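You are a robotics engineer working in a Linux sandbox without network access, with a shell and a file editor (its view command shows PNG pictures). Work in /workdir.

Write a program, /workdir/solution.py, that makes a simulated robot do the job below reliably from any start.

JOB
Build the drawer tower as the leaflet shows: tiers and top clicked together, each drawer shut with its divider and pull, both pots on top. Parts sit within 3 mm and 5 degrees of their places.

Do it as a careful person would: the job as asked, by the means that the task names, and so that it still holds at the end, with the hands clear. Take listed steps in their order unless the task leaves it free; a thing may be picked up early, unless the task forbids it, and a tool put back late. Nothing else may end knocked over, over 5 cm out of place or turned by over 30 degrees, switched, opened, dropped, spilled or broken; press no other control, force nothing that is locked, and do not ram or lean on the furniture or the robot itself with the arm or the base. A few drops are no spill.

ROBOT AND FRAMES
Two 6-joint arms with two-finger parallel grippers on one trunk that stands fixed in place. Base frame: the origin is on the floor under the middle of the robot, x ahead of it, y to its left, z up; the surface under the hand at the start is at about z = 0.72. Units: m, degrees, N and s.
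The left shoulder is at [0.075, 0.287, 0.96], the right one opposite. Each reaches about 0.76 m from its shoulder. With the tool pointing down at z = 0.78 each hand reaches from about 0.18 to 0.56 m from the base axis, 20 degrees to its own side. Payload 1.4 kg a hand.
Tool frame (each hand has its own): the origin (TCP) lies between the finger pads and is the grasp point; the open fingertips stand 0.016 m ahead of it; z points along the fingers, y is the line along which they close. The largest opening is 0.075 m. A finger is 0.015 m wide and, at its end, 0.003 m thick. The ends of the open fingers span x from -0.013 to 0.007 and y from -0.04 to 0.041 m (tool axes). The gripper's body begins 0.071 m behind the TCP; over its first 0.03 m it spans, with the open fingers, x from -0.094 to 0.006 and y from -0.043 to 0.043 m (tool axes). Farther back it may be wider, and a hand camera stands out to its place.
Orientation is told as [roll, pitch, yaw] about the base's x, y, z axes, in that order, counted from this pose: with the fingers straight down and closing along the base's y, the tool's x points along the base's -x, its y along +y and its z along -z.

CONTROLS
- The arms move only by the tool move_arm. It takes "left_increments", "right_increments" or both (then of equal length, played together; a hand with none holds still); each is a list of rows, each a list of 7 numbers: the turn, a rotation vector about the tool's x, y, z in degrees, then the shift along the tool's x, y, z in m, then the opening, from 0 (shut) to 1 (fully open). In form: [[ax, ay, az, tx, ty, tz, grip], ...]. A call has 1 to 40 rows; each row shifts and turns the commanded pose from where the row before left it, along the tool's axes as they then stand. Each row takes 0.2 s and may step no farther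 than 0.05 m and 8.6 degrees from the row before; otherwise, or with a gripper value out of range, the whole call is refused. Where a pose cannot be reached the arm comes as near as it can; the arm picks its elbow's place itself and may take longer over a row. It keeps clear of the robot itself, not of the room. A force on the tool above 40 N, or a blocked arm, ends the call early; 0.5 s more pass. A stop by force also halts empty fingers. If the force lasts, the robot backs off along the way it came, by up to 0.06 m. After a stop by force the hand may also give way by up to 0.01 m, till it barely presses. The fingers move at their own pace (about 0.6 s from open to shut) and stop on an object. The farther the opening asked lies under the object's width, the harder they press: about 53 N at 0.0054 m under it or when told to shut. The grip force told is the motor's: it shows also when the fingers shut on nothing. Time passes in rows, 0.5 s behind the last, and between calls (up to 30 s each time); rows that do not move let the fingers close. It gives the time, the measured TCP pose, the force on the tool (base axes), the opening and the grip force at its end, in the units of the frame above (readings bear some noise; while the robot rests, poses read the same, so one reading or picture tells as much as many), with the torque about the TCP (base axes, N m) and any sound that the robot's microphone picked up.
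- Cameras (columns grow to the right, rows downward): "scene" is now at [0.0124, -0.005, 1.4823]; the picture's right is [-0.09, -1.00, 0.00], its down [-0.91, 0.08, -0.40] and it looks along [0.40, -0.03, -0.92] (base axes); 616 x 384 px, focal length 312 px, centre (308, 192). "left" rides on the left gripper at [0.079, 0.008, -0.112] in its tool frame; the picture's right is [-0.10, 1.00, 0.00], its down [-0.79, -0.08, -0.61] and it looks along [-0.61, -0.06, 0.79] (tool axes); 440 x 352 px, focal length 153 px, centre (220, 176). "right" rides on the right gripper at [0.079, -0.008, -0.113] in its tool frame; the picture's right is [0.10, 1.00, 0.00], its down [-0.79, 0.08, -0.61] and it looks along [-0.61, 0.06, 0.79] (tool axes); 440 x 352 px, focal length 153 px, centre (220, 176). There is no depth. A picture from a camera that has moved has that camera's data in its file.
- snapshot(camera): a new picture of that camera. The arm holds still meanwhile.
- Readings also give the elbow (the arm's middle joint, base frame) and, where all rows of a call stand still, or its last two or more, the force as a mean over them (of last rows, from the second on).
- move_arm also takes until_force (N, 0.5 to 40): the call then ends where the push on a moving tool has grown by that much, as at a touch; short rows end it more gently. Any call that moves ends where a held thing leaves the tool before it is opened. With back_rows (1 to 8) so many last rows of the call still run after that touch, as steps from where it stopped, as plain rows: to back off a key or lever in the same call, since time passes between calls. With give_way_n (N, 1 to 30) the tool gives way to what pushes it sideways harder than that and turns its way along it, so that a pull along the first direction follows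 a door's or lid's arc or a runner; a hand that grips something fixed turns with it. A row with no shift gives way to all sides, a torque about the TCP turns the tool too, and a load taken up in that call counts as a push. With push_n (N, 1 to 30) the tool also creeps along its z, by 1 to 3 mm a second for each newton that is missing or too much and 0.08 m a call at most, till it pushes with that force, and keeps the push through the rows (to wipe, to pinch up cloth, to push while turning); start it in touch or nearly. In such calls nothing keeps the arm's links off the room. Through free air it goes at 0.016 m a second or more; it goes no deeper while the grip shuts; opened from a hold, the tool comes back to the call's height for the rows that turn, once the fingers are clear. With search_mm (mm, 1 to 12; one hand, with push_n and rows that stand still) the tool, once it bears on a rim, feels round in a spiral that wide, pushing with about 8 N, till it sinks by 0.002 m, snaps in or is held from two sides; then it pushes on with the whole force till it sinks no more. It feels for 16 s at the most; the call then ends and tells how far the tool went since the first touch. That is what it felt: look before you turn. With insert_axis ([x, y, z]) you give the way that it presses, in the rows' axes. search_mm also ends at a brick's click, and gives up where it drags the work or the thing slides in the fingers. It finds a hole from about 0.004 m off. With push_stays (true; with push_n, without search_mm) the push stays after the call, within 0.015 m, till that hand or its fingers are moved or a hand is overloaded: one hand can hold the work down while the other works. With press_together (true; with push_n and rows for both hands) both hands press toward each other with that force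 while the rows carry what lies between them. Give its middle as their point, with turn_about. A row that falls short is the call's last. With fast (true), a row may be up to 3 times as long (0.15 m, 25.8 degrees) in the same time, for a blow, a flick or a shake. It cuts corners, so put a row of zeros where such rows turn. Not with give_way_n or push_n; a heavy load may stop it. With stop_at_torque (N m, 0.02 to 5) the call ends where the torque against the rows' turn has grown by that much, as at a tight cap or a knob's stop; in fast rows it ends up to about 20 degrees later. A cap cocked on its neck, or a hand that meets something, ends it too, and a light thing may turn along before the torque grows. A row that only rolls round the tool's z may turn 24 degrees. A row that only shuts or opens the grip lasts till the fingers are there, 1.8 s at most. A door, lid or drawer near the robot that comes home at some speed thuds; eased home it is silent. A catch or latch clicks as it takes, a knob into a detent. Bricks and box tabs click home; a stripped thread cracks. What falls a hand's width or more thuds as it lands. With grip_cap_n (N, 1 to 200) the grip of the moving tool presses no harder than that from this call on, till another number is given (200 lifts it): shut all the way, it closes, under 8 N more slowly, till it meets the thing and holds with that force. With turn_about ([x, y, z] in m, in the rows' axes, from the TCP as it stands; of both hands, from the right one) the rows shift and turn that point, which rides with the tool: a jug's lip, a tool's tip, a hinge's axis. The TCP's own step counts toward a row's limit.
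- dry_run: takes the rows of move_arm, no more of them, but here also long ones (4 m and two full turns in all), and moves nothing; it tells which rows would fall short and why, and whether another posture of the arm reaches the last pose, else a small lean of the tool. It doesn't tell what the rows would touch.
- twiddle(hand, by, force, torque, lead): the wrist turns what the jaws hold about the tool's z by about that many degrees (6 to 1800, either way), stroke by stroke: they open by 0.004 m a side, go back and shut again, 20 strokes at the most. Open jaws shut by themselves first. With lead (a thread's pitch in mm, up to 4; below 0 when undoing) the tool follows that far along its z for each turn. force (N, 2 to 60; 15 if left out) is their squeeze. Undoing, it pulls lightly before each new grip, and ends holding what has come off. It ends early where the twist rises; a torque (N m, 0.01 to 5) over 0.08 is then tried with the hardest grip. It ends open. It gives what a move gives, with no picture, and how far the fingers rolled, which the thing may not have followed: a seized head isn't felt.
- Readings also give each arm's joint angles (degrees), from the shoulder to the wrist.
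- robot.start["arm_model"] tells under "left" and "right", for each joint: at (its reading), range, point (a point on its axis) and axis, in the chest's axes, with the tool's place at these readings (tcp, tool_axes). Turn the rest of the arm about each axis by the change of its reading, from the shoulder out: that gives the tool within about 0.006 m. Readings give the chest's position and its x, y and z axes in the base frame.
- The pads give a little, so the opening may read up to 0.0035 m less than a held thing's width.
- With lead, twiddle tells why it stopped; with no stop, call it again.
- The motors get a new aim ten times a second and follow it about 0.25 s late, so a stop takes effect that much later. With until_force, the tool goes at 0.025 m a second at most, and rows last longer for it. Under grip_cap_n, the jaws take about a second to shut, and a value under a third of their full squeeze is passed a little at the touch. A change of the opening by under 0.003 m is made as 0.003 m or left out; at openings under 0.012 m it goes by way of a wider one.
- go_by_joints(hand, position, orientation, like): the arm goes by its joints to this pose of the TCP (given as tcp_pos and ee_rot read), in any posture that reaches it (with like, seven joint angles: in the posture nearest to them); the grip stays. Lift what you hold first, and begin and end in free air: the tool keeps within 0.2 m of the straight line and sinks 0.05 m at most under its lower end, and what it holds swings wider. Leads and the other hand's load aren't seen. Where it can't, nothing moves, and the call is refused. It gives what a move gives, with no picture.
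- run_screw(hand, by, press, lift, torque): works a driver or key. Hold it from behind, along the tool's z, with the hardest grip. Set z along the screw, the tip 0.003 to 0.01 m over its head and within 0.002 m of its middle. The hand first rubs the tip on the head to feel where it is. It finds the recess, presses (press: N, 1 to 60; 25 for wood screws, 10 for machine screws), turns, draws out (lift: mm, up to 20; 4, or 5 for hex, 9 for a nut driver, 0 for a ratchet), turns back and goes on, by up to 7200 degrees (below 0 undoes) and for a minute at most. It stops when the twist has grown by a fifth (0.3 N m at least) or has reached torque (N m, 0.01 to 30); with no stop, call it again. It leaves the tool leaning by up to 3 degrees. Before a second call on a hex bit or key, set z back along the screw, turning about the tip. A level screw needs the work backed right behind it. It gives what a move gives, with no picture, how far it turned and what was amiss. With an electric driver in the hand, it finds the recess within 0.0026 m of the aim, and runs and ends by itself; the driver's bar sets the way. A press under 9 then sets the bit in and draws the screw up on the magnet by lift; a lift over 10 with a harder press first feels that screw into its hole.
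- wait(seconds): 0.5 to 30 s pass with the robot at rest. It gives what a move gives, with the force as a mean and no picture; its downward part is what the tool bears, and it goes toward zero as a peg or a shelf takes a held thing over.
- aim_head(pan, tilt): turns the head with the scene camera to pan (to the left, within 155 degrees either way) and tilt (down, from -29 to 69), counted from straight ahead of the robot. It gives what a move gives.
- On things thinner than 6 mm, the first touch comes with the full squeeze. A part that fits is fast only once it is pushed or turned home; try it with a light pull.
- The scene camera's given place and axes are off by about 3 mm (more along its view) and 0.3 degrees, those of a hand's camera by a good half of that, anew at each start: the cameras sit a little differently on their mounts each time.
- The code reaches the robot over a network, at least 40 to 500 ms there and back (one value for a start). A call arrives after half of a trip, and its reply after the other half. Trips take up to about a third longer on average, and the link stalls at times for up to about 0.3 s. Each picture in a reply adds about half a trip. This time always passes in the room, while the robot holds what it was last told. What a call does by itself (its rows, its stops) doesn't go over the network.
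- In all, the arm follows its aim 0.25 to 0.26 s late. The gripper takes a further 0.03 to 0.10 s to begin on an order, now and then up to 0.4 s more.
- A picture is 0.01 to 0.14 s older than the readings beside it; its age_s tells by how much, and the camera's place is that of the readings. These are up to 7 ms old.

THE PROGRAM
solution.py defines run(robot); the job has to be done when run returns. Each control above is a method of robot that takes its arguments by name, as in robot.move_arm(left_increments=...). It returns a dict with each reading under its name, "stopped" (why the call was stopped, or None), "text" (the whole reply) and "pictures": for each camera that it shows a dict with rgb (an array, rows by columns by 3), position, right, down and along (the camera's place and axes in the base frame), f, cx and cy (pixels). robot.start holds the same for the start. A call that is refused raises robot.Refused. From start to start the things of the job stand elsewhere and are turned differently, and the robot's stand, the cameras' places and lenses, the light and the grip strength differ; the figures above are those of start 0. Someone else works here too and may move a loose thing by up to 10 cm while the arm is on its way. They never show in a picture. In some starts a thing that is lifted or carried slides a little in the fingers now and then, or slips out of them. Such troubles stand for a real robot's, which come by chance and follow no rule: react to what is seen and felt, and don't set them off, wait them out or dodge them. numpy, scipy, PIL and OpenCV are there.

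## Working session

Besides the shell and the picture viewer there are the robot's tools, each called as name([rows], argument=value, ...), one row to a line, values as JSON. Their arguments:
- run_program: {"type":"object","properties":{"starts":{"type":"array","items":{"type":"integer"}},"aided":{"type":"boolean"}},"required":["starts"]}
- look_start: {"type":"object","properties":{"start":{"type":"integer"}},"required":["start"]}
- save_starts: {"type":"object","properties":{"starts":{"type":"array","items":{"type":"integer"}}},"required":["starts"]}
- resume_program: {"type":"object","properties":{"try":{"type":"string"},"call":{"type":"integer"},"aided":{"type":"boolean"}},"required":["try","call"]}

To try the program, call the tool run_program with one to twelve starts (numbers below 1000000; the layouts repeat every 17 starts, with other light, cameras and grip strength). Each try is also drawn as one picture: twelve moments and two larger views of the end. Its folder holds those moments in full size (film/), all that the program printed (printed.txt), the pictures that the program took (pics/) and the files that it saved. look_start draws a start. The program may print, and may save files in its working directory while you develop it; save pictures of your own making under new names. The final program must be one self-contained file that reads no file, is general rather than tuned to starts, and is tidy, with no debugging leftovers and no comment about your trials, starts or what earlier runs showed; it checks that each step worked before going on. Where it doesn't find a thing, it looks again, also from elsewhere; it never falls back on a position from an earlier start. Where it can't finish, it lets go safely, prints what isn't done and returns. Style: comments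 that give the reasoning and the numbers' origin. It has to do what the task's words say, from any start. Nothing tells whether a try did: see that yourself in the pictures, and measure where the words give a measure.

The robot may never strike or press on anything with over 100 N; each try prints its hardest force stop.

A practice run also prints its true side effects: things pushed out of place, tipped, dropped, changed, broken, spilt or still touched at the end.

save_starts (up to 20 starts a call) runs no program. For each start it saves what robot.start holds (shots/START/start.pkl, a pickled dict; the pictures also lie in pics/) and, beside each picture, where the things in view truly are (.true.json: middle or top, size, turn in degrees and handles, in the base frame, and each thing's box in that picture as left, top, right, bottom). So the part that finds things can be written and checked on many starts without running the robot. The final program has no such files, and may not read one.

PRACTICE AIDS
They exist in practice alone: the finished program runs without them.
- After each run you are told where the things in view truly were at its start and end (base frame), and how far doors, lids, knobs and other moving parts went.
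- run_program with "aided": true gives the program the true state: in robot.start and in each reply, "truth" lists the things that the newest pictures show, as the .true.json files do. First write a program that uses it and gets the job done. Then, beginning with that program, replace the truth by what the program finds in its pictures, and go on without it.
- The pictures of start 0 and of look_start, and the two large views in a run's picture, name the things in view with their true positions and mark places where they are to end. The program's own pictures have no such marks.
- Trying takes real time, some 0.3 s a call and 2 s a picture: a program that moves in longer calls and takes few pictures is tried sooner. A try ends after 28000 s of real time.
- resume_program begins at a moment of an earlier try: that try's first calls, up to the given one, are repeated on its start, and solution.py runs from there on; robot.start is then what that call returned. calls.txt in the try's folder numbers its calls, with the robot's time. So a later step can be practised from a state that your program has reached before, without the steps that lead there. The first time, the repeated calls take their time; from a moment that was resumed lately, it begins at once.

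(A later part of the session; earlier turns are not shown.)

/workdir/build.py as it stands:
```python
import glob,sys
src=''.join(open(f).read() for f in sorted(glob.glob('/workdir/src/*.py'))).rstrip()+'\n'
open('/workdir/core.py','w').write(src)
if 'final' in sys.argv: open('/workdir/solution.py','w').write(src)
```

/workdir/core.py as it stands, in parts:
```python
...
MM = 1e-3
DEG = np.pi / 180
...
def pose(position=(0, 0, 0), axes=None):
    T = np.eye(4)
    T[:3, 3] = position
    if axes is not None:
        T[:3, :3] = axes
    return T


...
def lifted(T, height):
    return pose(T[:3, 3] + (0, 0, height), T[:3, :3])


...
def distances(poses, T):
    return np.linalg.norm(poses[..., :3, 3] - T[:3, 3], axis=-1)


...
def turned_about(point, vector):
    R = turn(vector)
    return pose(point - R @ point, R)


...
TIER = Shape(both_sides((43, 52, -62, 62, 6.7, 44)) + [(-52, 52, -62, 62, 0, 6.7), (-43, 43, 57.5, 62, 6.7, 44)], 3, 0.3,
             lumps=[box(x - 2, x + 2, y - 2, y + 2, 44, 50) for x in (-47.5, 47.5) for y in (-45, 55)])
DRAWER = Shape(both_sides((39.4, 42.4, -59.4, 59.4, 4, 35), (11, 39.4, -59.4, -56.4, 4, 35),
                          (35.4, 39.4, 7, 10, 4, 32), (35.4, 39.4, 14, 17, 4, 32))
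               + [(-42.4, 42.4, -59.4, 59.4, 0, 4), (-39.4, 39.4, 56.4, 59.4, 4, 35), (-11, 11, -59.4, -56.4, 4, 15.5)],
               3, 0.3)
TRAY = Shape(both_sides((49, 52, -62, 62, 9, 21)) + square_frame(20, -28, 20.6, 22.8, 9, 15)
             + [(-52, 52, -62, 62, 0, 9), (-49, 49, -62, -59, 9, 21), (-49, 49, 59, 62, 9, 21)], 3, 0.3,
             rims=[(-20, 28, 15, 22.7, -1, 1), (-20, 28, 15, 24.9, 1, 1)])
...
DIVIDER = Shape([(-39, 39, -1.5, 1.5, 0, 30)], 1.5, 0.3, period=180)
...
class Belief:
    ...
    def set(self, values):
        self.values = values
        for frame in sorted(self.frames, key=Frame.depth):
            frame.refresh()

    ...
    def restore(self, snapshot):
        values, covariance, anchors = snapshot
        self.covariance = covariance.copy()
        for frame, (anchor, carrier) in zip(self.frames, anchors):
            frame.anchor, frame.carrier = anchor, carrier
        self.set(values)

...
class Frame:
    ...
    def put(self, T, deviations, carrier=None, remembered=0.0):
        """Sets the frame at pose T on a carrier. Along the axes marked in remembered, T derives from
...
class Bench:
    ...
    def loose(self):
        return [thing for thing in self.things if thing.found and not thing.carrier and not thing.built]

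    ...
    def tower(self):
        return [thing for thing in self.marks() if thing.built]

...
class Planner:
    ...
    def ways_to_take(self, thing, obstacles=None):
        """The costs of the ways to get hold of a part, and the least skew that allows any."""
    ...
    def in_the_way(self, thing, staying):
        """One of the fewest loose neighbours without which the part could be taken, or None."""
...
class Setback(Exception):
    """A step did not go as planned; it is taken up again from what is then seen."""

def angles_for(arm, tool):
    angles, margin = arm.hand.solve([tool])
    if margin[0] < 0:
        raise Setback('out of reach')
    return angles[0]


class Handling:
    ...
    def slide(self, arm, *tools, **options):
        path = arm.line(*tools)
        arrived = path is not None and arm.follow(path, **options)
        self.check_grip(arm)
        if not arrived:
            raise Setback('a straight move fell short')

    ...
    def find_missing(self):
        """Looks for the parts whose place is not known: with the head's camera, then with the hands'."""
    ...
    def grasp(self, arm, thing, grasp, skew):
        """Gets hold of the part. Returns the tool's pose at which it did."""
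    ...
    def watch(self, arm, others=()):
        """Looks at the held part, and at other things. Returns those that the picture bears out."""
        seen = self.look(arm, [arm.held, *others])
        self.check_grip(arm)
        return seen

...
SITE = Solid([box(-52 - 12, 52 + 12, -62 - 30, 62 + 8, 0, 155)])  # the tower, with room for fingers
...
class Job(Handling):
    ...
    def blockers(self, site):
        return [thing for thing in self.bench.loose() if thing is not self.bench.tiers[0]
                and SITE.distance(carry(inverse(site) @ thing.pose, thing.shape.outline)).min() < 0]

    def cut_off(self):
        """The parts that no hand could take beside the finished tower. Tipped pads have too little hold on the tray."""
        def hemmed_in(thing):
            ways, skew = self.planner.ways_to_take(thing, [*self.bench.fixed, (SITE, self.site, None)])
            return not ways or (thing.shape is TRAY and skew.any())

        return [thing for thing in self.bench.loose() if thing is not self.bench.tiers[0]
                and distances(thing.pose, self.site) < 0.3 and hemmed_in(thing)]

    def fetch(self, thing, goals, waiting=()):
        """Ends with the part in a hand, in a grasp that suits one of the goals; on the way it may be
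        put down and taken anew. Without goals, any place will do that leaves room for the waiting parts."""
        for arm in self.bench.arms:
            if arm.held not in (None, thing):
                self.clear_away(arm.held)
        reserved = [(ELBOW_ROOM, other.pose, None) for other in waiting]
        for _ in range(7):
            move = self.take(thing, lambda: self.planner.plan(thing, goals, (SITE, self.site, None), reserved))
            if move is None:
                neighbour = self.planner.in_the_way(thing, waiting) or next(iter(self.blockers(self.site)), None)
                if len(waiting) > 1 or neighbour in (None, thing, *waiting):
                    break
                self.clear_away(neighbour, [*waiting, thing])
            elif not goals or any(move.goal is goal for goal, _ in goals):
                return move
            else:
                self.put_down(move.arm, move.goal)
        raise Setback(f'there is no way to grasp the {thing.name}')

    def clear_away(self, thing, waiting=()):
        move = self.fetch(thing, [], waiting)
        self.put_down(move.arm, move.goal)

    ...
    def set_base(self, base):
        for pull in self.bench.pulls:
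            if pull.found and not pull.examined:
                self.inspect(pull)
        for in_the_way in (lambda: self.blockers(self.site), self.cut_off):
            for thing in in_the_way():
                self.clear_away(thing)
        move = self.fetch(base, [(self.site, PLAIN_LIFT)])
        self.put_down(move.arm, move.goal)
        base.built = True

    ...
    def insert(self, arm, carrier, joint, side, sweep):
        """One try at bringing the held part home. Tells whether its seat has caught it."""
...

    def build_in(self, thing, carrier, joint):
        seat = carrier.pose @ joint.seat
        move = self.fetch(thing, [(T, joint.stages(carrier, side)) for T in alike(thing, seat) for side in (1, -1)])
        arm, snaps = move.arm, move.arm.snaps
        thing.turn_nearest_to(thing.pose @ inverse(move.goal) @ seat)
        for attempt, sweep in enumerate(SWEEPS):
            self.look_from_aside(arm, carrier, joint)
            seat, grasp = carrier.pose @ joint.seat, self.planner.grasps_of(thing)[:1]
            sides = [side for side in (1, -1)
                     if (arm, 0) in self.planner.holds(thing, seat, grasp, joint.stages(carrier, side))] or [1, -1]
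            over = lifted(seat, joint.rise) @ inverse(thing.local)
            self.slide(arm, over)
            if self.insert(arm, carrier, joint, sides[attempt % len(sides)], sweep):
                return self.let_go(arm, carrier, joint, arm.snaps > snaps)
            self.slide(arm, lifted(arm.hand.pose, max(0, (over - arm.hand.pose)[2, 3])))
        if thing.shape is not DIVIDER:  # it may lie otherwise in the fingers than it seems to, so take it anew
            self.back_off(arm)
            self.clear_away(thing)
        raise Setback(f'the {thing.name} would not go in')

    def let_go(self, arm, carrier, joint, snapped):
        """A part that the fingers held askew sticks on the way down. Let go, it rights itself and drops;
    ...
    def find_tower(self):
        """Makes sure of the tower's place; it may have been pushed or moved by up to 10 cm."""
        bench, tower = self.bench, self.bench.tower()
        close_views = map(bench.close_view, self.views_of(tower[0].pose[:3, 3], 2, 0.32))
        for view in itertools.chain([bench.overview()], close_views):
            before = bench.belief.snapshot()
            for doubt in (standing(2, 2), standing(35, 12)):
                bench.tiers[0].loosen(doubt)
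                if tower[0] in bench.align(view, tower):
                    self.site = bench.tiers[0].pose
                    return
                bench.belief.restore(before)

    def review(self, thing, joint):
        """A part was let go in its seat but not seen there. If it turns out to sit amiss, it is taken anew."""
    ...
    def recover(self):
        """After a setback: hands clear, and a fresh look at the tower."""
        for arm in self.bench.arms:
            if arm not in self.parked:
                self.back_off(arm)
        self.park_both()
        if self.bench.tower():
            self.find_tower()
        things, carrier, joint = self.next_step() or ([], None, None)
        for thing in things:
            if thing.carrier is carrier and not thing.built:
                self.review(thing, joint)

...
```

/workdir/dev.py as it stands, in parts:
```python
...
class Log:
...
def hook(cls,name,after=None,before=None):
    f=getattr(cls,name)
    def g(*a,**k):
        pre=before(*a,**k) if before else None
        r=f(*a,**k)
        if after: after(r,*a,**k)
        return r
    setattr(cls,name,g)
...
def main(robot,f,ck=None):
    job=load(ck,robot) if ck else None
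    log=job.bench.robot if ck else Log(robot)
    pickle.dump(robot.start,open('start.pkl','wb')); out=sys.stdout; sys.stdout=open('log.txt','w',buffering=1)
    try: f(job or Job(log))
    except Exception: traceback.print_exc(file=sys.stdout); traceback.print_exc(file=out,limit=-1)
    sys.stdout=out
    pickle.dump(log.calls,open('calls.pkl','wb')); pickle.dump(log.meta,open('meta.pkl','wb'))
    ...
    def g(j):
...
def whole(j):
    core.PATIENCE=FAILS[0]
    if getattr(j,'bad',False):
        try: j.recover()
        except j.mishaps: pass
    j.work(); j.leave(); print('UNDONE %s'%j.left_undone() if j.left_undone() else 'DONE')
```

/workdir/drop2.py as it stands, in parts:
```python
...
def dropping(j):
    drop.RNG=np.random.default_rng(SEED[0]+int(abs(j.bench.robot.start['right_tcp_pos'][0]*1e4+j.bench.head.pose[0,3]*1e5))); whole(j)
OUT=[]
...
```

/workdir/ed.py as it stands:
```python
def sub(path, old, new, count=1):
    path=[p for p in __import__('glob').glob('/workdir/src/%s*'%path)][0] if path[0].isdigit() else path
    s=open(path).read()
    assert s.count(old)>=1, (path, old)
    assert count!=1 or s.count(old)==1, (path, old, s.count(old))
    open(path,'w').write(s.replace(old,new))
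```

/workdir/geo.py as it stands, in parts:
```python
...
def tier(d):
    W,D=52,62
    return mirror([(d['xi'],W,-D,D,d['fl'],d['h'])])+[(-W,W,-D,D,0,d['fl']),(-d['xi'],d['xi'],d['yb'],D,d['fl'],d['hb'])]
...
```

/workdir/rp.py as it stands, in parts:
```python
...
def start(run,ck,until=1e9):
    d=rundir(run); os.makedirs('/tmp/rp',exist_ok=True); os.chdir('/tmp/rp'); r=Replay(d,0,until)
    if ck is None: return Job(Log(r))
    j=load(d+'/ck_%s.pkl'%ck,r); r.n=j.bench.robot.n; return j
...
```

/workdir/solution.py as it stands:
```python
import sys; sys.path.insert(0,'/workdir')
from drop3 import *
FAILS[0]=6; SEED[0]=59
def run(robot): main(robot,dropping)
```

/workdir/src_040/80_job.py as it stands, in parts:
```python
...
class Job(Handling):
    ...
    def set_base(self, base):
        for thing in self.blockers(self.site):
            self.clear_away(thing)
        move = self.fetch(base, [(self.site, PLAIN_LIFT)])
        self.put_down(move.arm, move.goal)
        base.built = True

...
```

```bash
cd /workdir; cat runs/04[1-9]_start*/log.txt runs/05[0-8]_start*/log.txt | grep -E '^  look.*(pull|divider):.*_tier' | wc -l; grep -E '^  look.*(pull|divider):.*LOST:drawer' runs/04[1-9]_start*/log.txt runs/05[0-8]_start*/log.txt | sed -E 's/_tier//g' | cut -c1-190 | head -20;  grep -h 'insert pull.*FAILED' runs/04[1-9]_start*/log.txt runs/05*_start*/log.txt | cut -c1-120
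```

```text
913
runs/048_start8/log.txt:  look 386 0.7s divider:55/0.76/0.77 teal:164/0.74/0.64 pink:67/1.00/1.00 purple:66/0.97/0.97 LOST:drawer JUMP divider [-0.9  0.  -2.  -0.1 -3.4  0. ]
runs/050_start4/log.txt:  look 409 0.6s divider:41/1.00/0.99 teal:174/0.79/0.66 pink:67/1.00/1.00 purple:66/0.95/0.95 LOST:drawer
runs/050_start4/log.txt:  look 412 0.6s top_tray:79/0.78/0.88 divider:63/0.95/0.95 teal:171/0.81/0.67 pink:66/0.98/0.98 purple:63/0.89/0.89 LOST:drawer
runs/053_start334/log.txt:  look 424 1.0s top_tray:122/0.78/0.73 teal:98/0.77/0.79 pink:111/0.77/0.66 purple:92/0.75/0.77 drawer:33/1.00/1.00 drawer:17/1.00/1.00 pull:74/0.82/0.70 pull:84/0.
runs/053_start334/log.txt:  look 426 1.4s top_tray:126/0.94/0.84 teal:63/0.84/0.81 pink:36/0.89/0.74 drawer:28/0.93/0.84 drawer:54/0.94/0.95 pull:78/0.87/0.79 pull:81/0.79/0.72 pull:71/0.70/
runs/053_start334/log.txt:  look 428 1.4s pink:57/0.79/0.71 purple:34/0.85/0.81 drawer:26/0.96/0.93 drawer:43/0.95/0.95 pull:78/0.74/0.73 pull:66/0.88/0.69 LOST:top_tray LOST:teal LOST:drawe
runs/053_start334/log.txt:  look 445 1.5s top_tray:66/1.00/0.87 pink:57/0.82/0.73 purple:56/0.84/0.63 drawer:37/0.95/0.90 drawer:46/0.93/0.91 pull:75/0.75/0.62 pull:67/0.79/0.70 LOST:teal LO
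 insert pull 1 FAILED [ 1.5  0.2 18.2  0.  -0.1 -0.6] true [ 2.8 -0.2 19.2 -1. ] tilt 0
 insert pull 1 FAILED [-1.2 -1.5 18.1 -0.2  0.2 -0.1] true [-0.  -1.6 19.2  0. ] tilt 0
 insert pull 2 FAILED [-0.7 -3.5 18.8 -0.6  0.5 -0.4] true [ 0.7 -3.7 19.2  0. ] tilt 1
 insert pull 2 FAILED [ 2.3 -0.3 18.6 -0.  -0.  -0.1] true [ 3.5 -0.9 19.2  0. ] tilt 1
 insert pull 1 FAILED [-3.8  2.1 18.9  0.8  0.9 -0.3] true [-3.9  1.3 18.2 -1. ] tilt 2
 insert pull 1 FAILED [-1.1 -1.5 18.5 -0.5  0.5 -0.5] true [ 0.7 -2.3 19.2  0. ] tilt 2
 insert pull 1 FAILED [ 0.6 -0.  17.9  0.1  0.1 -0.3] true [ 2.8 -0.2 19.2  0. ] tilt 0
 insert pull 1 FAILED [ 4.5  0.6 18.3  0.1 -0.4  0.2] true [ 3.5  0.6 19.2  1. ] tilt 0
 insert pull 1 FAILED [-1.1  0.4 17.4  0.1  0.3 -0.3] true [ 1.4 -0.2 18.2  0. ] tilt 1
 insert pull 1 FAILED [ 0.8  0.1 18.1 -0.1  0.5 -0.4] true [ 3.1 -0.2 19.2 -1. ] tilt 1
 insert pull -1 FAILED [-2.2 -3.1 18.4 -0.8 -0.1  0.1] true [ 0.  -3.  20.2  0. ] tilt 1
 insert pull 1 FAILED [ 0.6 -2.2 18.2 -0.2  0.4  0.3] true [-0.2 -3.  20.2  0. ] tilt 1
 insert pull 1 FAILED [ 0.4 -2.3 18.4 -0.9  0.6  0.5] true [-0.2 -3.  20.2  0. ] tilt 1
 insert pull 2 FAILED [-2.9  2.7 18.   0.3  0.  -2. ] true [-5.   2.8 19.2 -3. ] tilt 0
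 insert pull 2 FAILED [-3.   2.6 18.2  0.3  0.2 -2.1] true [-3.7  2.1 19.2 -3. ] tilt 1
 insert pull 1 FAILED [ 0.1 -1.1 18.3 -0.2  0.7  0.1] true [-1.2 -2.4 20.2 -1. ] tilt 1
 insert pull 1 FAILED [ 3.7  1.  18.5  0.5  0.1 -0.4] true [ 3.3  0.2 19.2 -1. ] tilt 1
 insert pull 1 FAILED [-0.8 -3.7 18.2  0.2  0.3 -0.4] true [ 0.7 -5.1 19.2 -1. ] tilt 1
 insert pull 1 FAILED [ 0.8 -0.  19.1  0.1  0.7 -0.8] true [ 1.4 -1.6 19.2 -1. ] tilt 1
 insert pull 1 FAILED [-0.6 -1.8 19.4 -0.1  0.9 -0.1] true [ 0.  -3.  19.2  0. ] tilt 1
 insert pull 1 FAILED [ 2.5 -0.4 18.2  0.6  0.3 -0.6] true [ 3.5 -0.9 19.2 -1. ] tilt 1
 insert pull 1 FAILED [ 0.1 -2.1 18.4 -0.5  2.1  0.2] true [ 1.2 -3.  20.2  0. ] tilt 1
 insert pull 1 FAILED [-0.2 -2.7 19.1 -0.5  0.7 -0.4] true [ 1.2 -3.  19.2  0. ] tilt 1
 insert pull 1 FAILED [ 1.   0.7 18.2  0.2  0.7 -0.4] true [ 2.8 -0.2 19.2 -1. ] tilt 0
```

```bash
cd /workdir; cat t24.py; cat lay.py | head -40; tail -5 t24.out | cut -c1-200
```

```text
# the job on paper: t24.py layouts [seed]
from t4 import *
import core
from multiprocessing import Pool
class Paper(Job):
    def __init__(s,b): s.bench=b; s.planner=Planner(b); s.site=None; s.log=[]; s.parked=set()
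    def inspect(s,t): t.examined=True
    def take(s,t,choose):
        m=choose()
        if m:
            s.now=t; s.log.append('%s:%s%s'%(t.name.split()[-1][:3] if t.shape is not TIER else t.name[:3],m.arm.side[0].upper(),'~%d,%d'%tuple((m.skew/DEG).round()) if m.skew.any() else ''))
            if t.shape is PULL and m.goal[2,3]>.73 and abs(k:=skid(m.arm,m.goal@m.grasp.pose)@m.goal[:3,0])>.3: s.log[-1]+='(%.1f)'%k
        return m
    def put_down(s,arm,goal): s.now.put(goal,standing(1,1)); s.log[-1]+='v'
def shuffle(b,rng):
    for t in b.things:
        if t.shape is DIVIDER: continue
        for k in range(30):
            T=upright(*(t.pose[:2,3]+rng.normal(0,.015,2)),BOARD_TOP,rng.uniform(0,7))
            if clearance(carry(T,t.shape.outline)+1e-2*Z,b.obstacles([t]))>.009 and min(s.distance(carry(inverse(P),carry(T,t.shape.outline))).min() for s,P,_ in b.obstacles([t]))>.012 and b.off_board(T[:3,3])<-.015 and T[0,3]>.186: t.put(T,standing(1,1)); break
def one(a):
    s,seed=a; b=true_bench(s); t0=time.time()
    if seed: shuffle(b,np.random.default_rng(seed*100+s))
    b.fixed+=[(HOLDER,d.pose,'wood') for d in b.dividers]
    j=Paper(b); j.choose_site()
    try:
        j.set_base(b.tiers[0]); j.log.append('|')
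        while (step:=j.next_step()):
            things,c,joint=step; t=j.nearest(things); seat=c.pose@joint.seat
            j.fetch(t,[(T,joint.stages(c,side)) for T in alike(t,seat) for side in (1,-1)]); t.put(seat,joint.play,c); t.built=True
        for p in b.pulls: j.pushes(p,.02)
        ok='ok'
    except Setback as e: ok='FAIL %s'%e; pickle.dump(j.bench.things[0].pose,open('/dev/null','wb'))
    return '%d/%d %s %.0fs %s'%(s,seed,ok,time.time()-t0,' '.join(l for l in j.log if l[-1] not in 'RL' or ok!='ok' and l is j.log[-1]))
if __name__=='__main__':
    for r in Pool(2).imap(one,[(s,k) for k in eval(sys.argv[2]) for s in eval(sys.argv[1])]): print(r,flush=True)
from t4 import *
COL={'purple':(160,60,120),'pink':(180,120,255),'teal':(160,160,0),'grey':(200,200,200),'yellow':(0,220,255),'blue':(255,100,0),'green':(0,200,0),'orange':(0,120,255)}
def draw(b,label='',extra=(),s=400):
    im=np.zeros((int(.62*s),int(1.2*s),3),np.uint8)
    px=lambda P:np.c_[(0.6-P[:,1])*s,(0.72-P[:,0])*s].round().astype(np.int32)
    cv2.fillConvexPoly(im,px(carry(b.board,np.array([(-.175,-.45,0),(.175,-.45,0),(.175,.45,0),(-.175,.45,0)]))),(60,40,20))
    cv2.rectangle(im,*map(tuple,px(np.array([(.15,.408,0),(0,-.408,0)]))),(70,70,70),-1)
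    for y in (-.3,.3):
        for r in (.38,.47): cv2.circle(im,tuple(px(np.array([(.06,y,0)]))[0]),int(r*s),(90,90,90),1)
    for t in b.things:
        if t.found:
            cv2.fillConvexPoly(im,cv2.convexHull(px(carry(t.pose,np.vstack(t.shape.lumps)))),COL[t.colour])
            cv2.line(im,*map(tuple,px(carry(t.pose,np.array([(0,0,0),(0,t.shape.low[1],0)])))),(0,0,255),1)
    for sh,T in extra:
        cv2.polylines(im,[cv2.convexHull(px(carry(T,np.vstack(sh.lumps))))],True,(255,255,255),1); cv2.line(im,*map(tuple,px(carry(T,np.array([(0,0,0),(0,sh.low[1],0)])))),(255,255,255),1)
    cv2.putText(im,label,(3,14),0,.5,(255,255,255)); return im
if __name__=='__main__':
    sheet([draw(true_bench(s),str(s),s=300) for s in range(17)],4,'v/lay.png')
12/1 ok 60s dra:Rv pur:Rv | dra:Lv
13/1 ok 58s dra:Rv pot:Rv pur:Rv | dra:Lv
14/1 ok 63s dra:Rv pul:Rv pul:Lv pur:Lv |
15/1 ok 46s dra:Rv pot:Lv pur:Rv | tea:Lv div:R~14,0
16/1 ok 62s dra:Rv pur:Lv | cup:Rv pul:Rv tra:R~14,0
```

```bash
cd /workdir; python3 - <<'F'
from ed import sub
sub('70','''def angles_for(arm, tool):''','''class NoGrasp(Setback):
    """No hand can take a part, or there is no place for it; nothing has been done to it."""


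def angles_for(arm, tool):''')
sub('80',"""        raise Setback(f'there is no way to grasp the {thing.name}')""","""        raise NoGrasp(f'there is no way to grasp the {thing.name}')""")
sub('80','''    def cut_off(self):
        """The parts that no hand could take beside the finished tower. Tipped pads have too little hold on the tray."""
        def hemmed_in(thing):
            ways, skew = self.planner.ways_to_take(thing, [*self.bench.fixed, (SITE, self.site, None)])
            return not ways or (thing.shape is TRAY and skew.any())

        return [thing for thing in self.bench.loose() if thing is not self.bench.tiers[0]
                and distances(thing.pose, self.site) < 0.3 and hemmed_in(thing)]

''','''    def hemmed_in(self, thing):
        """Whether no hand could take a part beside the finished tower. Tipped pads have too little hold on the tray."""
        ways, skew = self.planner.ways_to_take(thing, [*self.bench.fixed, (SITE, self.site, None)])
        return not ways or (thing.shape is TRAY and skew.any())

    def make_room(self, tier):
        """Before the tower grows by a tier, moves what it would cut off. On a full board, that waits for the next tier."""
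        for thing in self.bench.loose():
            if thing is not tier and distances(thing.pose, self.site) < 0.3 and self.hemmed_in(thing):
                with contextlib.suppress(NoGrasp):
                    self.clear_away(thing)

''')
sub('80','''        for in_the_way in (lambda: self.blockers(self.site), self.cut_off):
            for thing in in_the_way():
                self.clear_away(thing)
''','''        for thing in self.blockers(self.site):
            self.clear_away(thing)
        self.make_room(base)
''')
sub('80','''    def build_in(self, thing, carrier, joint):
        seat = carrier.pose @ joint.seat
''','''    def lift_out(self, arm, carrier, over):
        """Ends a failed try, unless the drawer comes along: then the part is wedged in its seat, and both go back."""
        wedged = arm.hand.pose
        self.slide(arm, lifted(wedged, max(0, (over - wedged)[2, 3])))
        free = carrier.shape is not DRAWER or carrier in self.watch(arm, self.bench.tower())
        if not free:
            self.slide(arm, wedged, pace=0.006, free=False)
        return free

    def build_in(self, thing, carrier, joint):
        if thing.shape is TIER and not thing.carrier:
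            self.make_room(thing)
        seat = carrier.pose @ joint.seat
''')
sub('80','''            if self.insert(arm, carrier, joint, sides[attempt % len(sides)], sweep):
                return self.let_go(arm, carrier, joint, arm.snaps > snaps)
            self.slide(arm, lifted(arm.hand.pose, max(0, (over - arm.hand.pose)[2, 3])))
''','''            if self.insert(arm, carrier, joint, sides[attempt % len(sides)], sweep) or not self.lift_out(arm, carrier, over):
                return self.let_go(arm, carrier, joint, arm.snaps > snaps)
''')
sub('80','''        """Makes sure of the tower's place; it may have been pushed or moved by up to 10 cm."""''','''        """Makes sure of the tower's place; it may have been pushed or moved by up to 10 cm. Tells whether it was seen."""''')
sub('80','''                    self.site = bench.tiers[0].pose
                    return
                bench.belief.restore(before)
''','''                    self.site = bench.tiers[0].pose
                    return True
                bench.belief.restore(before)
        return False
''')
sub('80','''        if self.bench.tower():
            self.find_tower()
''','''        if self.bench.tower() and not self.find_tower():
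            self.find_missing()  # a part that has fallen onto it may hide it
            if not self.find_tower():
                raise Setback('the tower is nowhere to be seen')
''')
F
python3 build.py; grep -n 'cut_off' *.py src/*.py | grep -v '^sol_\|core_old' | head; cat t4.py | head -30
```

```text
e3.py:3:print('site',j.site[:3,3],'tray',t.pose[:3,3],yaw_of(t.pose)/DEG,'blockers',[x.name for x in j.blockers(j.site)],'cut',[x.name for x in j.cut_off()])
from dv import *
import sys
def true_bench(s):
    st=pickle.load(open(f'shots/{s}/start.pkl','rb')); tr=json.load(open(f'shots/{s}/pics/000_scene.true.json'))['things']
    b=Bench(Fake(st)); tiers=sorted([t for t in tr if t['name']=='drawer tier'],key=lambda t:t['centre'][1])
    left=list(b.things)
    for t in tr:
        if t['name']=='work board': b.board=upright(*t['centre'][:2],.726,(t['yaw']+90)*DEG); b.fixed.append((LEAFLET,b.board,None))
        if t['name'] not in KIND: continue
        th=[b.tiers[0],b.tiers[2],b.tiers[1]][tiers.index(t)] if t in tiers else next(x for x in left if x.shape is KIND[t['name']])
        left.remove(th); th.put(upright(*t['centre'][:2],.726,t['yaw']*DEG),standing(1,1)); th.found=True
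    return b
if __name__=='__main__':
    t=time.time(); G=all_grasps(); print(time.time()-t,[len(g) for g in G.values()],len(gripper_skin(.02)))
    for s in (0,15):
        b=true_bench(s); p=Planner(b)
        for th in b.things:
            t=time.time(); goal=upright(.36,0,.726+.1,-90*DEG)
            m=p.plan(th,[goal@upright(0,0,0,a) for a in np.arange(0,2*np.pi-.01,max(th.shape.period,90*DEG))],p.grasps[th.shape],.04)
            print(s,th.name,th.pose[:2,3],'%.1fs'%(time.time()-t),m and (m.arm.side,m.grasp.pose[:3,3]/MM,round(m.grasp.cost,2),m.goal[:3,3]))
```

```bash
cd /workdir; python3 - <<'F'
s=open('t24.py').read()
s=s.replace("            j.fetch(t,[(T,joint","            if t.shape is TIER: j.make_room(t)\n            j.fetch(t,[(T,joint")
open('t24.py','w').write(s)
F
cat > wedge.py <<'F'
"""dev: the whole job with a wrong belief of how each divider lies in the fingers"""
from dev import *
import drop2; drop2.P=dict.fromkeys(drop2.P,0)
DONE=set(); RNG=np.random.default_rng(1)
def _w(r,j,t,goals,waiting=()):
    if goals and t.shape is DIVIDER and id(t) not in DONE:
        DONE.add(id(t)); g=r.arm.grasp.pose; a=RNG.choice([-1,1])*RNG.uniform(5,8); x=RNG.uniform(-3,3)
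        t.put(t.pose@turned_about(g[:3,3]+.01*g[:3,2],np.array([0,a*DEG,0]))@pose((x*MM,0,0)),np.zeros(6),t.carrier,remembered=1); print('DROP-like: belief off by %.1f deg %.1f mm'%(a,x))
hook(Job,'fetch',_w)
hook(Job,'lift_out',lambda r,*a:r or print('!! WEDGED'))
def wedging(j):
    global RNG
    RNG=np.random.default_rng(int(abs(j.bench.robot.start['right_tcp_pos'][0]*1e4+j.bench.head.pose[0,3]*1e5))); whole(j)
F
cat > solution.py <<'F'
import sys; sys.path.insert(0,'/workdir')
from wedge import *
FAILS[0]=6
def run(robot): main(robot,wedging)
F
```

```text
(no output)
```

run_program(starts=[16,13,2,7,11,5], aided=true)

```text
start 16: the program ran to its end; ended at 928 s after 599 calls; force stops 0; side effects: none; picture: runs/060_start16/film.png
truly, at the start (base frame, m): drawer tier middle [0.428, 0.101, 0.751], turned -89.0 degrees; drawer pull middle [0.189, -0.072, 0.736], turned 118.0 degrees; small drawer middle [0.271, 0.279, 0.743], turned -93.0 degrees; drawer divider middle [0.487, -0.199, 0.741], turned -89.0 degrees; drawer pull middle [0.295, -0.188, 0.736], turned 59.0 degrees; small drawer middle [0.293, 0.026, 0.743], turned -180.0 degrees; drawer divider middle [0.435, -0.199, 0.741], turned -89.0 degrees; drawer divider middle [0.383, -0.2, 0.741], turned -89.0 degrees; drawer pull middle [0.232, -0.193, 0.736], turned 163.0 degrees; small drawer middle [0.223, 0.395, 0.743], turned -97.0 degrees; pen cup middle [0.307, -0.112, 0.756], turned -103.0 degrees; clip pot middle [0.306, 0.141, 0.743], turned 140.0 degrees; drawer tier middle [0.465, 0.443, 0.751], turned -35.0 degrees; drawer tier middle [0.441, 0.256, 0.751], turned -85.0 degrees; top tray middle [0.493, -0.031, 0.736], turned -74.0 degrees; work board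 middle [0.358, 0.1, 0.727], turned -89.0 degrees
truly, at the end (base frame, m): drawer tier middle [0.33, -0.02, 0.751], turned -45.0 degrees; drawer pull middle [0.283, -0.067, 0.757], turned -45.0 degrees; small drawer middle [0.33, -0.022, 0.795], turned -45.0 degrees; drawer pull middle [0.284, -0.068, 0.802], turned -45.0 degrees; small drawer middle [0.329, -0.022, 0.75], turned -45.0 degrees; drawer pull middle [0.284, -0.068, 0.846], turned -45.0 degrees; small drawer middle [0.33, -0.022, 0.839], turned -45.0 degrees; pen cup middle [0.337, 0.014, 0.899], turned 75.0 degrees; clip pot middle [0.326, -0.054, 0.886], turned 135.0 degrees; drawer tier middle [0.33, -0.02, 0.795], turned -45.0 degrees; drawer tier middle [0.33, -0.02, 0.839], turned -45.0 degrees; top tray middle [0.331, -0.02, 0.87], turned -45.0 degrees; work board middle [0.358, 0.1, 0.727], turned -89.0 degrees

start 13: the program ran to its end; ended at 1533 s after 762 calls; force stops 0; side effects: tower drawer0 is still touched; picture: runs/060_start13/film.png
truly, at the start (base frame, m): drawer tier middle [0.469, -0.072, 0.751], turned -90.0 degrees; drawer pull middle [0.274, -0.203, 0.736], turned 42.0 degrees; small drawer middle [0.305, 0.135, 0.743], turned 60.0 degrees; drawer divider middle [0.524, -0.372, 0.741], turned -90.0 degrees; drawer pull middle [0.253, -0.277, 0.736], turned -69.0 degrees; small drawer middle [0.313, -0.121, 0.743], turned 92.0 degrees; drawer divider middle [0.472, -0.372, 0.741], turned -90.0 degrees; drawer divider middle [0.42, -0.371, 0.741], turned -90.0 degrees; drawer pull middle [0.361, -0.332, 0.736], turned 134.0 degrees; small drawer middle [0.31, 0.288, 0.743], turned 125.0 degrees; pen cup middle [0.346, -0.22, 0.756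], turned 127.0 degrees; clip pot middle [0.301, -0.033, 0.743], turned -98.0 degrees; drawer tier middle [0.463, 0.342, 0.751], turned 176.0 degrees; drawer tier middle [0.514, 0.076, 0.751], turned 48.0 degrees; top tray middle [0.54, -0.226, 0.736], turned -94.0 degrees; work board middle [0.399, -0.071, 0.727], turned -90.0 degrees
truly, at the end (base frame, m): drawer tier middle [0.345, -0.01, 0.751], turned -43.0 degrees; drawer pull middle [0.299, -0.06, 0.757], turned -43.0 degrees; small drawer middle [0.343, -0.012, 0.75], turned -43.0 degrees; drawer divider middle [0.524, -0.372, 0.741], turned -90.0 degrees; small drawer middle [0.293, -0.397, 0.743], turned 45.0 degrees; drawer divider middle [0.19, -0.112, 0.799], turned -107.0 degrees; drawer pull middle [0.361, -0.332, 0.736], turned 134.0 degrees; small drawer middle [0.201, -0.115, 0.782], turned -109.0 degrees; pen cup middle [0.302, -0.285, 0.756], turned 119.0 degrees; clip pot middle [0.242, 0.052, 0.743], turned 45.0 degrees; drawer tier middle [0.345, -0.01, 0.795], turned -43.0 degrees; drawer tier middle [0.443, 0.274, 0.751], turned 180.0 degrees; top tray middle [0.54, -0.226, 0.736], turned -94.0 degrees

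start 2: the program ran to its end; ended at 805 s after 456 calls; force stops 0; side effects: none; picture: runs/060_start2/film.png
truly, at the start (base frame, m): drawer tier middle [0.522, 0.004, 0.751], turned -91.0 degrees; drawer pull middle [0.339, -0.223, 0.736], turned -103.0 degrees; small drawer middle [0.336, 0.172, 0.743], turned -139.0 degrees; drawer divider middle [0.571, -0.297, 0.741], turned -91.0 degrees; drawer pull middle [0.291, -0.215, 0.736], turned -63.0 degrees; small drawer middle [0.346, -0.047, 0.743], turned -87.0 degrees; drawer divider middle [0.519, -0.296, 0.741], turned -91.0 degrees; drawer divider middle [0.467, -0.295, 0.741], turned -91.0 degrees; drawer pull middle [0.32, -0.308, 0.736], turned 21.0 degrees; small drawer middle [0.336, 0.401, 0.743], turned 151.0 degrees; pen cup middle [0.404, -0.189, 0.756], turned -79.0 degrees; clip pot middle [0.358, 0.063, 0.743], turned -79.0 degrees; drawer tier middle [0.573, 0.354, 0.751], turned -96.0 degrees; drawer tier middle [0.497, 0.149, 0.751], turned 83.0 degrees; top tray middle [0.531, -0.137, 0.736], turned -81.0 degrees; work board middle [0.452, 0.006, 0.727], turned -91.0 degrees
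truly, at the end (base frame, m): drawer tier middle [0.355, -0.02, 0.751], turned -45.0 degrees; drawer pull middle [0.308, -0.068, 0.757], turned -45.0 degrees; small drawer middle [0.354, -0.022, 0.75], turned -45.0 degrees; drawer pull middle [0.308, -0.068, 0.802], turned -45.0 degrees; small drawer middle [0.354, -0.021, 0.795], turned -45.0 degrees; drawer pull middle [0.308, -0.069, 0.846], turned -44.0 degrees; small drawer middle [0.354, -0.022, 0.839], turned -44.0 degrees; pen cup middle [0.361, 0.013, 0.898], turned -77.0 degrees; clip pot middle [0.35, -0.055, 0.885], turned -134.0 degrees; drawer tier middle [0.355, -0.02, 0.795], turned -45.0 degrees; drawer tier middle [0.355, -0.02, 0.839], turned -44.0 degrees; top tray middle [0.355, -0.02, 0.869], turned -44.0 degrees

start 7: the program ran to its end; ended at 741 s after 401 calls; force stops 0; side effects: none; picture: runs/060_start7/film.png
truly, at the start (base frame, m): drawer tier middle [0.43, 0.02, 0.751], turned -90.0 degrees; drawer pull middle [0.322, -0.204, 0.736], turned 60.0 degrees; small drawer middle [0.275, 0.2, 0.743], turned -94.0 degrees; drawer divider middle [0.485, -0.28, 0.741], turned -90.0 degrees; drawer pull middle [0.292, -0.256, 0.736], turned -81.0 degrees; small drawer middle [0.271, -0.016, 0.743], turned 34.0 degrees; drawer divider middle [0.433, -0.28, 0.741], turned -90.0 degrees; drawer divider middle [0.381, -0.28, 0.741], turned -90.0 degrees; drawer pull middle [0.186, -0.317, 0.736], turned -33.0 degrees; small drawer middle [0.222, 0.399, 0.743], turned -4.0 degrees; pen cup middle [0.215, -0.197, 0.756], turned 2.0 degrees; clip pot middle [0.257, 0.106, 0.743], turned -82.0 degrees; drawer tier middle [0.453, 0.426, 0.751], turned 103.0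 degrees; drawer tier middle [0.468, 0.179, 0.751], turned -109.0 degrees; top tray middle [0.463, -0.112, 0.736], turned 98.0 degrees; work board middle [0.36, 0.02, 0.727], turned -90.0 degrees
truly, at the end (base frame, m): drawer tier middle [0.386, -0.049, 0.751], turned -29.0 degrees; drawer pull middle [0.352, -0.129, 0.778], turned -29.0 degrees; small drawer middle [0.388, -0.074, 0.773], turned -29.0 degrees; drawer divider middle [0.486, -0.28, 0.741], turned -90.0 degrees; drawer pull middle [0.292, -0.256, 0.736], turned -81.0 degrees; small drawer middle [0.283, -0.381, 0.743], turned 0.0 degrees; drawer divider middle [0.434, -0.28, 0.741], turned -90.0 degrees; drawer divider middle [0.359, -0.069, 0.752], turned 57.0 degrees; drawer pull middle [0.187, -0.317, 0.736], turned -33.0 degrees; small drawer middle [0.222, 0.399, 0.743], turned -4.0 degrees; pen cup middle [0.216, -0.197, 0.756], turned 2.0 degrees; clip pot middle [0.257, 0.106, 0.743], turned -82.0 degrees; drawer tier middle [0.308, 0.219, 0.751], turned -113.0 degrees; drawer tier middle [0.468, 0.179, 0.751], turned -109.0 degrees; top tray middle [0.499, -0.132, 0.736], turned 95.0 degrees

start 11: the program ran to its end; ended at 760 s after 465 calls; force stops 0; side effects: none; picture: runs/060_start11/film.png
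truly, at the start (base frame, m): drawer tier middle [0.518, 0.03, 0.751], turned -91.0 degrees; drawer pull middle [0.329, -0.319, 0.736], turned -27.0 degrees; small drawer middle [0.367, 0.232, 0.743], turned -172.0 degrees; drawer divider middle [0.57, -0.27, 0.741], turned -91.0 degrees; drawer pull middle [0.424, -0.258, 0.736], turned -111.0 degrees; small drawer middle [0.343, -0.023, 0.743], turned -87.0 degrees; drawer divider middle [0.518, -0.27, 0.741], turned -91.0 degrees; drawer divider middle [0.466, -0.269, 0.741], turned -91.0 degrees; drawer pull middle [0.29, -0.206, 0.736], turned -8.0 degrees; small drawer middle [0.377, 0.382, 0.743], turned -24.0 degrees; pen cup middle [0.326, -0.15, 0.756], turned -145.0 degrees; clip pot middle [0.361, 0.13, 0.743], turned 80.0 degrees; drawer tier middle [0.632, 0.357, 0.751], turned -40.0 degrees; drawer tier middle [0.544, 0.176, 0.751], turned -37.0 degrees; top tray middle [0.515, -0.124, 0.736], turned 146.0 degrees; work board middle [0.448, 0.031, 0.727], turned -91.0 degrees
truly, at the end (base frame, m): drawer tier middle [0.36, -0.012, 0.751], turned -45.0 degrees; drawer pull middle [0.313, -0.06, 0.846], turned -45.0 degrees; small drawer middle [0.359, -0.013, 0.75], turned -45.0 degrees; drawer pull middle [0.313, -0.059, 0.802], turned -45.0 degrees; small drawer middle [0.359, -0.013, 0.795], turned -45.0 degrees; drawer pull middle [0.313, -0.059, 0.757], turned -45.0 degrees; small drawer middle [0.359, -0.013, 0.839], turned -45.0 degrees; pen cup middle [0.365, 0.022, 0.898], turned -100.0 degrees; clip pot middle [0.355, -0.046, 0.885], turned 45.0 degrees; drawer tier middle [0.36, -0.012, 0.795], turned -45.0 degrees; drawer tier middle [0.36, -0.012, 0.839], turned -45.0 degrees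; top tray middle [0.36, -0.012, 0.869], turned -45.0 degrees

start 5: the program ran to its end; ended at 1026 s after 606 calls; force stops 0; side effects: none; picture: runs/060_start5/film.png
truly, at the start (base frame, m): drawer tier middle [0.431, 0.018, 0.751], turned 14.0 degrees; drawer pull middle [0.313, -0.175, 0.736], turned 175.0 degrees; small drawer middle [0.254, 0.242, 0.743], turned -9.0 degrees; drawer divider middle [0.484, -0.274, 0.741], turned -92.0 degrees; drawer pull middle [0.306, -0.29, 0.736], turned -107.0 degrees; small drawer middle [0.263, -0.021, 0.743], turned -88.0 degrees; drawer divider middle [0.432, -0.272, 0.741], turned -92.0 degrees; drawer divider middle [0.38, -0.27, 0.741], turned -92.0 degrees; drawer pull middle [0.264, -0.266, 0.736], turned -2.0 degrees; small drawer middle [0.287, 0.398, 0.743], turned 63.0 degrees; pen cup middle [0.218, -0.164, 0.756], turned -148.0 degrees; clip pot middle [0.291, 0.125, 0.743], turned 93.0 degrees; drawer tier middle [0.463, 0.406, 0.751], turned 16.0 degrees; drawer tier middle [0.46, 0.182, 0.751], turned -88.0 degrees; top tray middle [0.449, -0.132, 0.736], turned -96.0 degrees; work board middle [0.37, 0.031, 0.727], turned -92.0 degrees
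truly, at the end (base frame, m): drawer tier middle [0.347, -0.018, 0.751], turned -44.0 degrees; drawer pull middle [0.298, -0.068, 0.757], turned -44.0 degrees; small drawer middle [0.344, -0.022, 0.75], turned -44.0 degrees; drawer divider middle [0.484, -0.274, 0.741], turned -92.0 degrees; drawer pull middle [0.306, -0.29, 0.736], turned -107.0 degrees; small drawer middle [0.345, -0.019, 0.795], turned -44.0 degrees; drawer divider middle [0.308, -0.238, 0.727], turned 21.0 degrees; drawer pull middle [0.3, -0.066, 0.802], turned -44.0 degrees; small drawer middle [0.287, 0.398, 0.743], turned 63.0 degrees; pen cup middle [0.219, -0.164, 0.756], turned -148.0 degrees; clip pot middle [0.291, 0.126, 0.743], turned 93.0 degrees; drawer tier middle [0.347, -0.018, 0.795], turned -44.0 degrees; drawer tier middle [0.46, 0.182, 0.751], turned -88.0 degrees; top tray middle [0.449, -0.132, 0.736], turned -96.0 degrees
```

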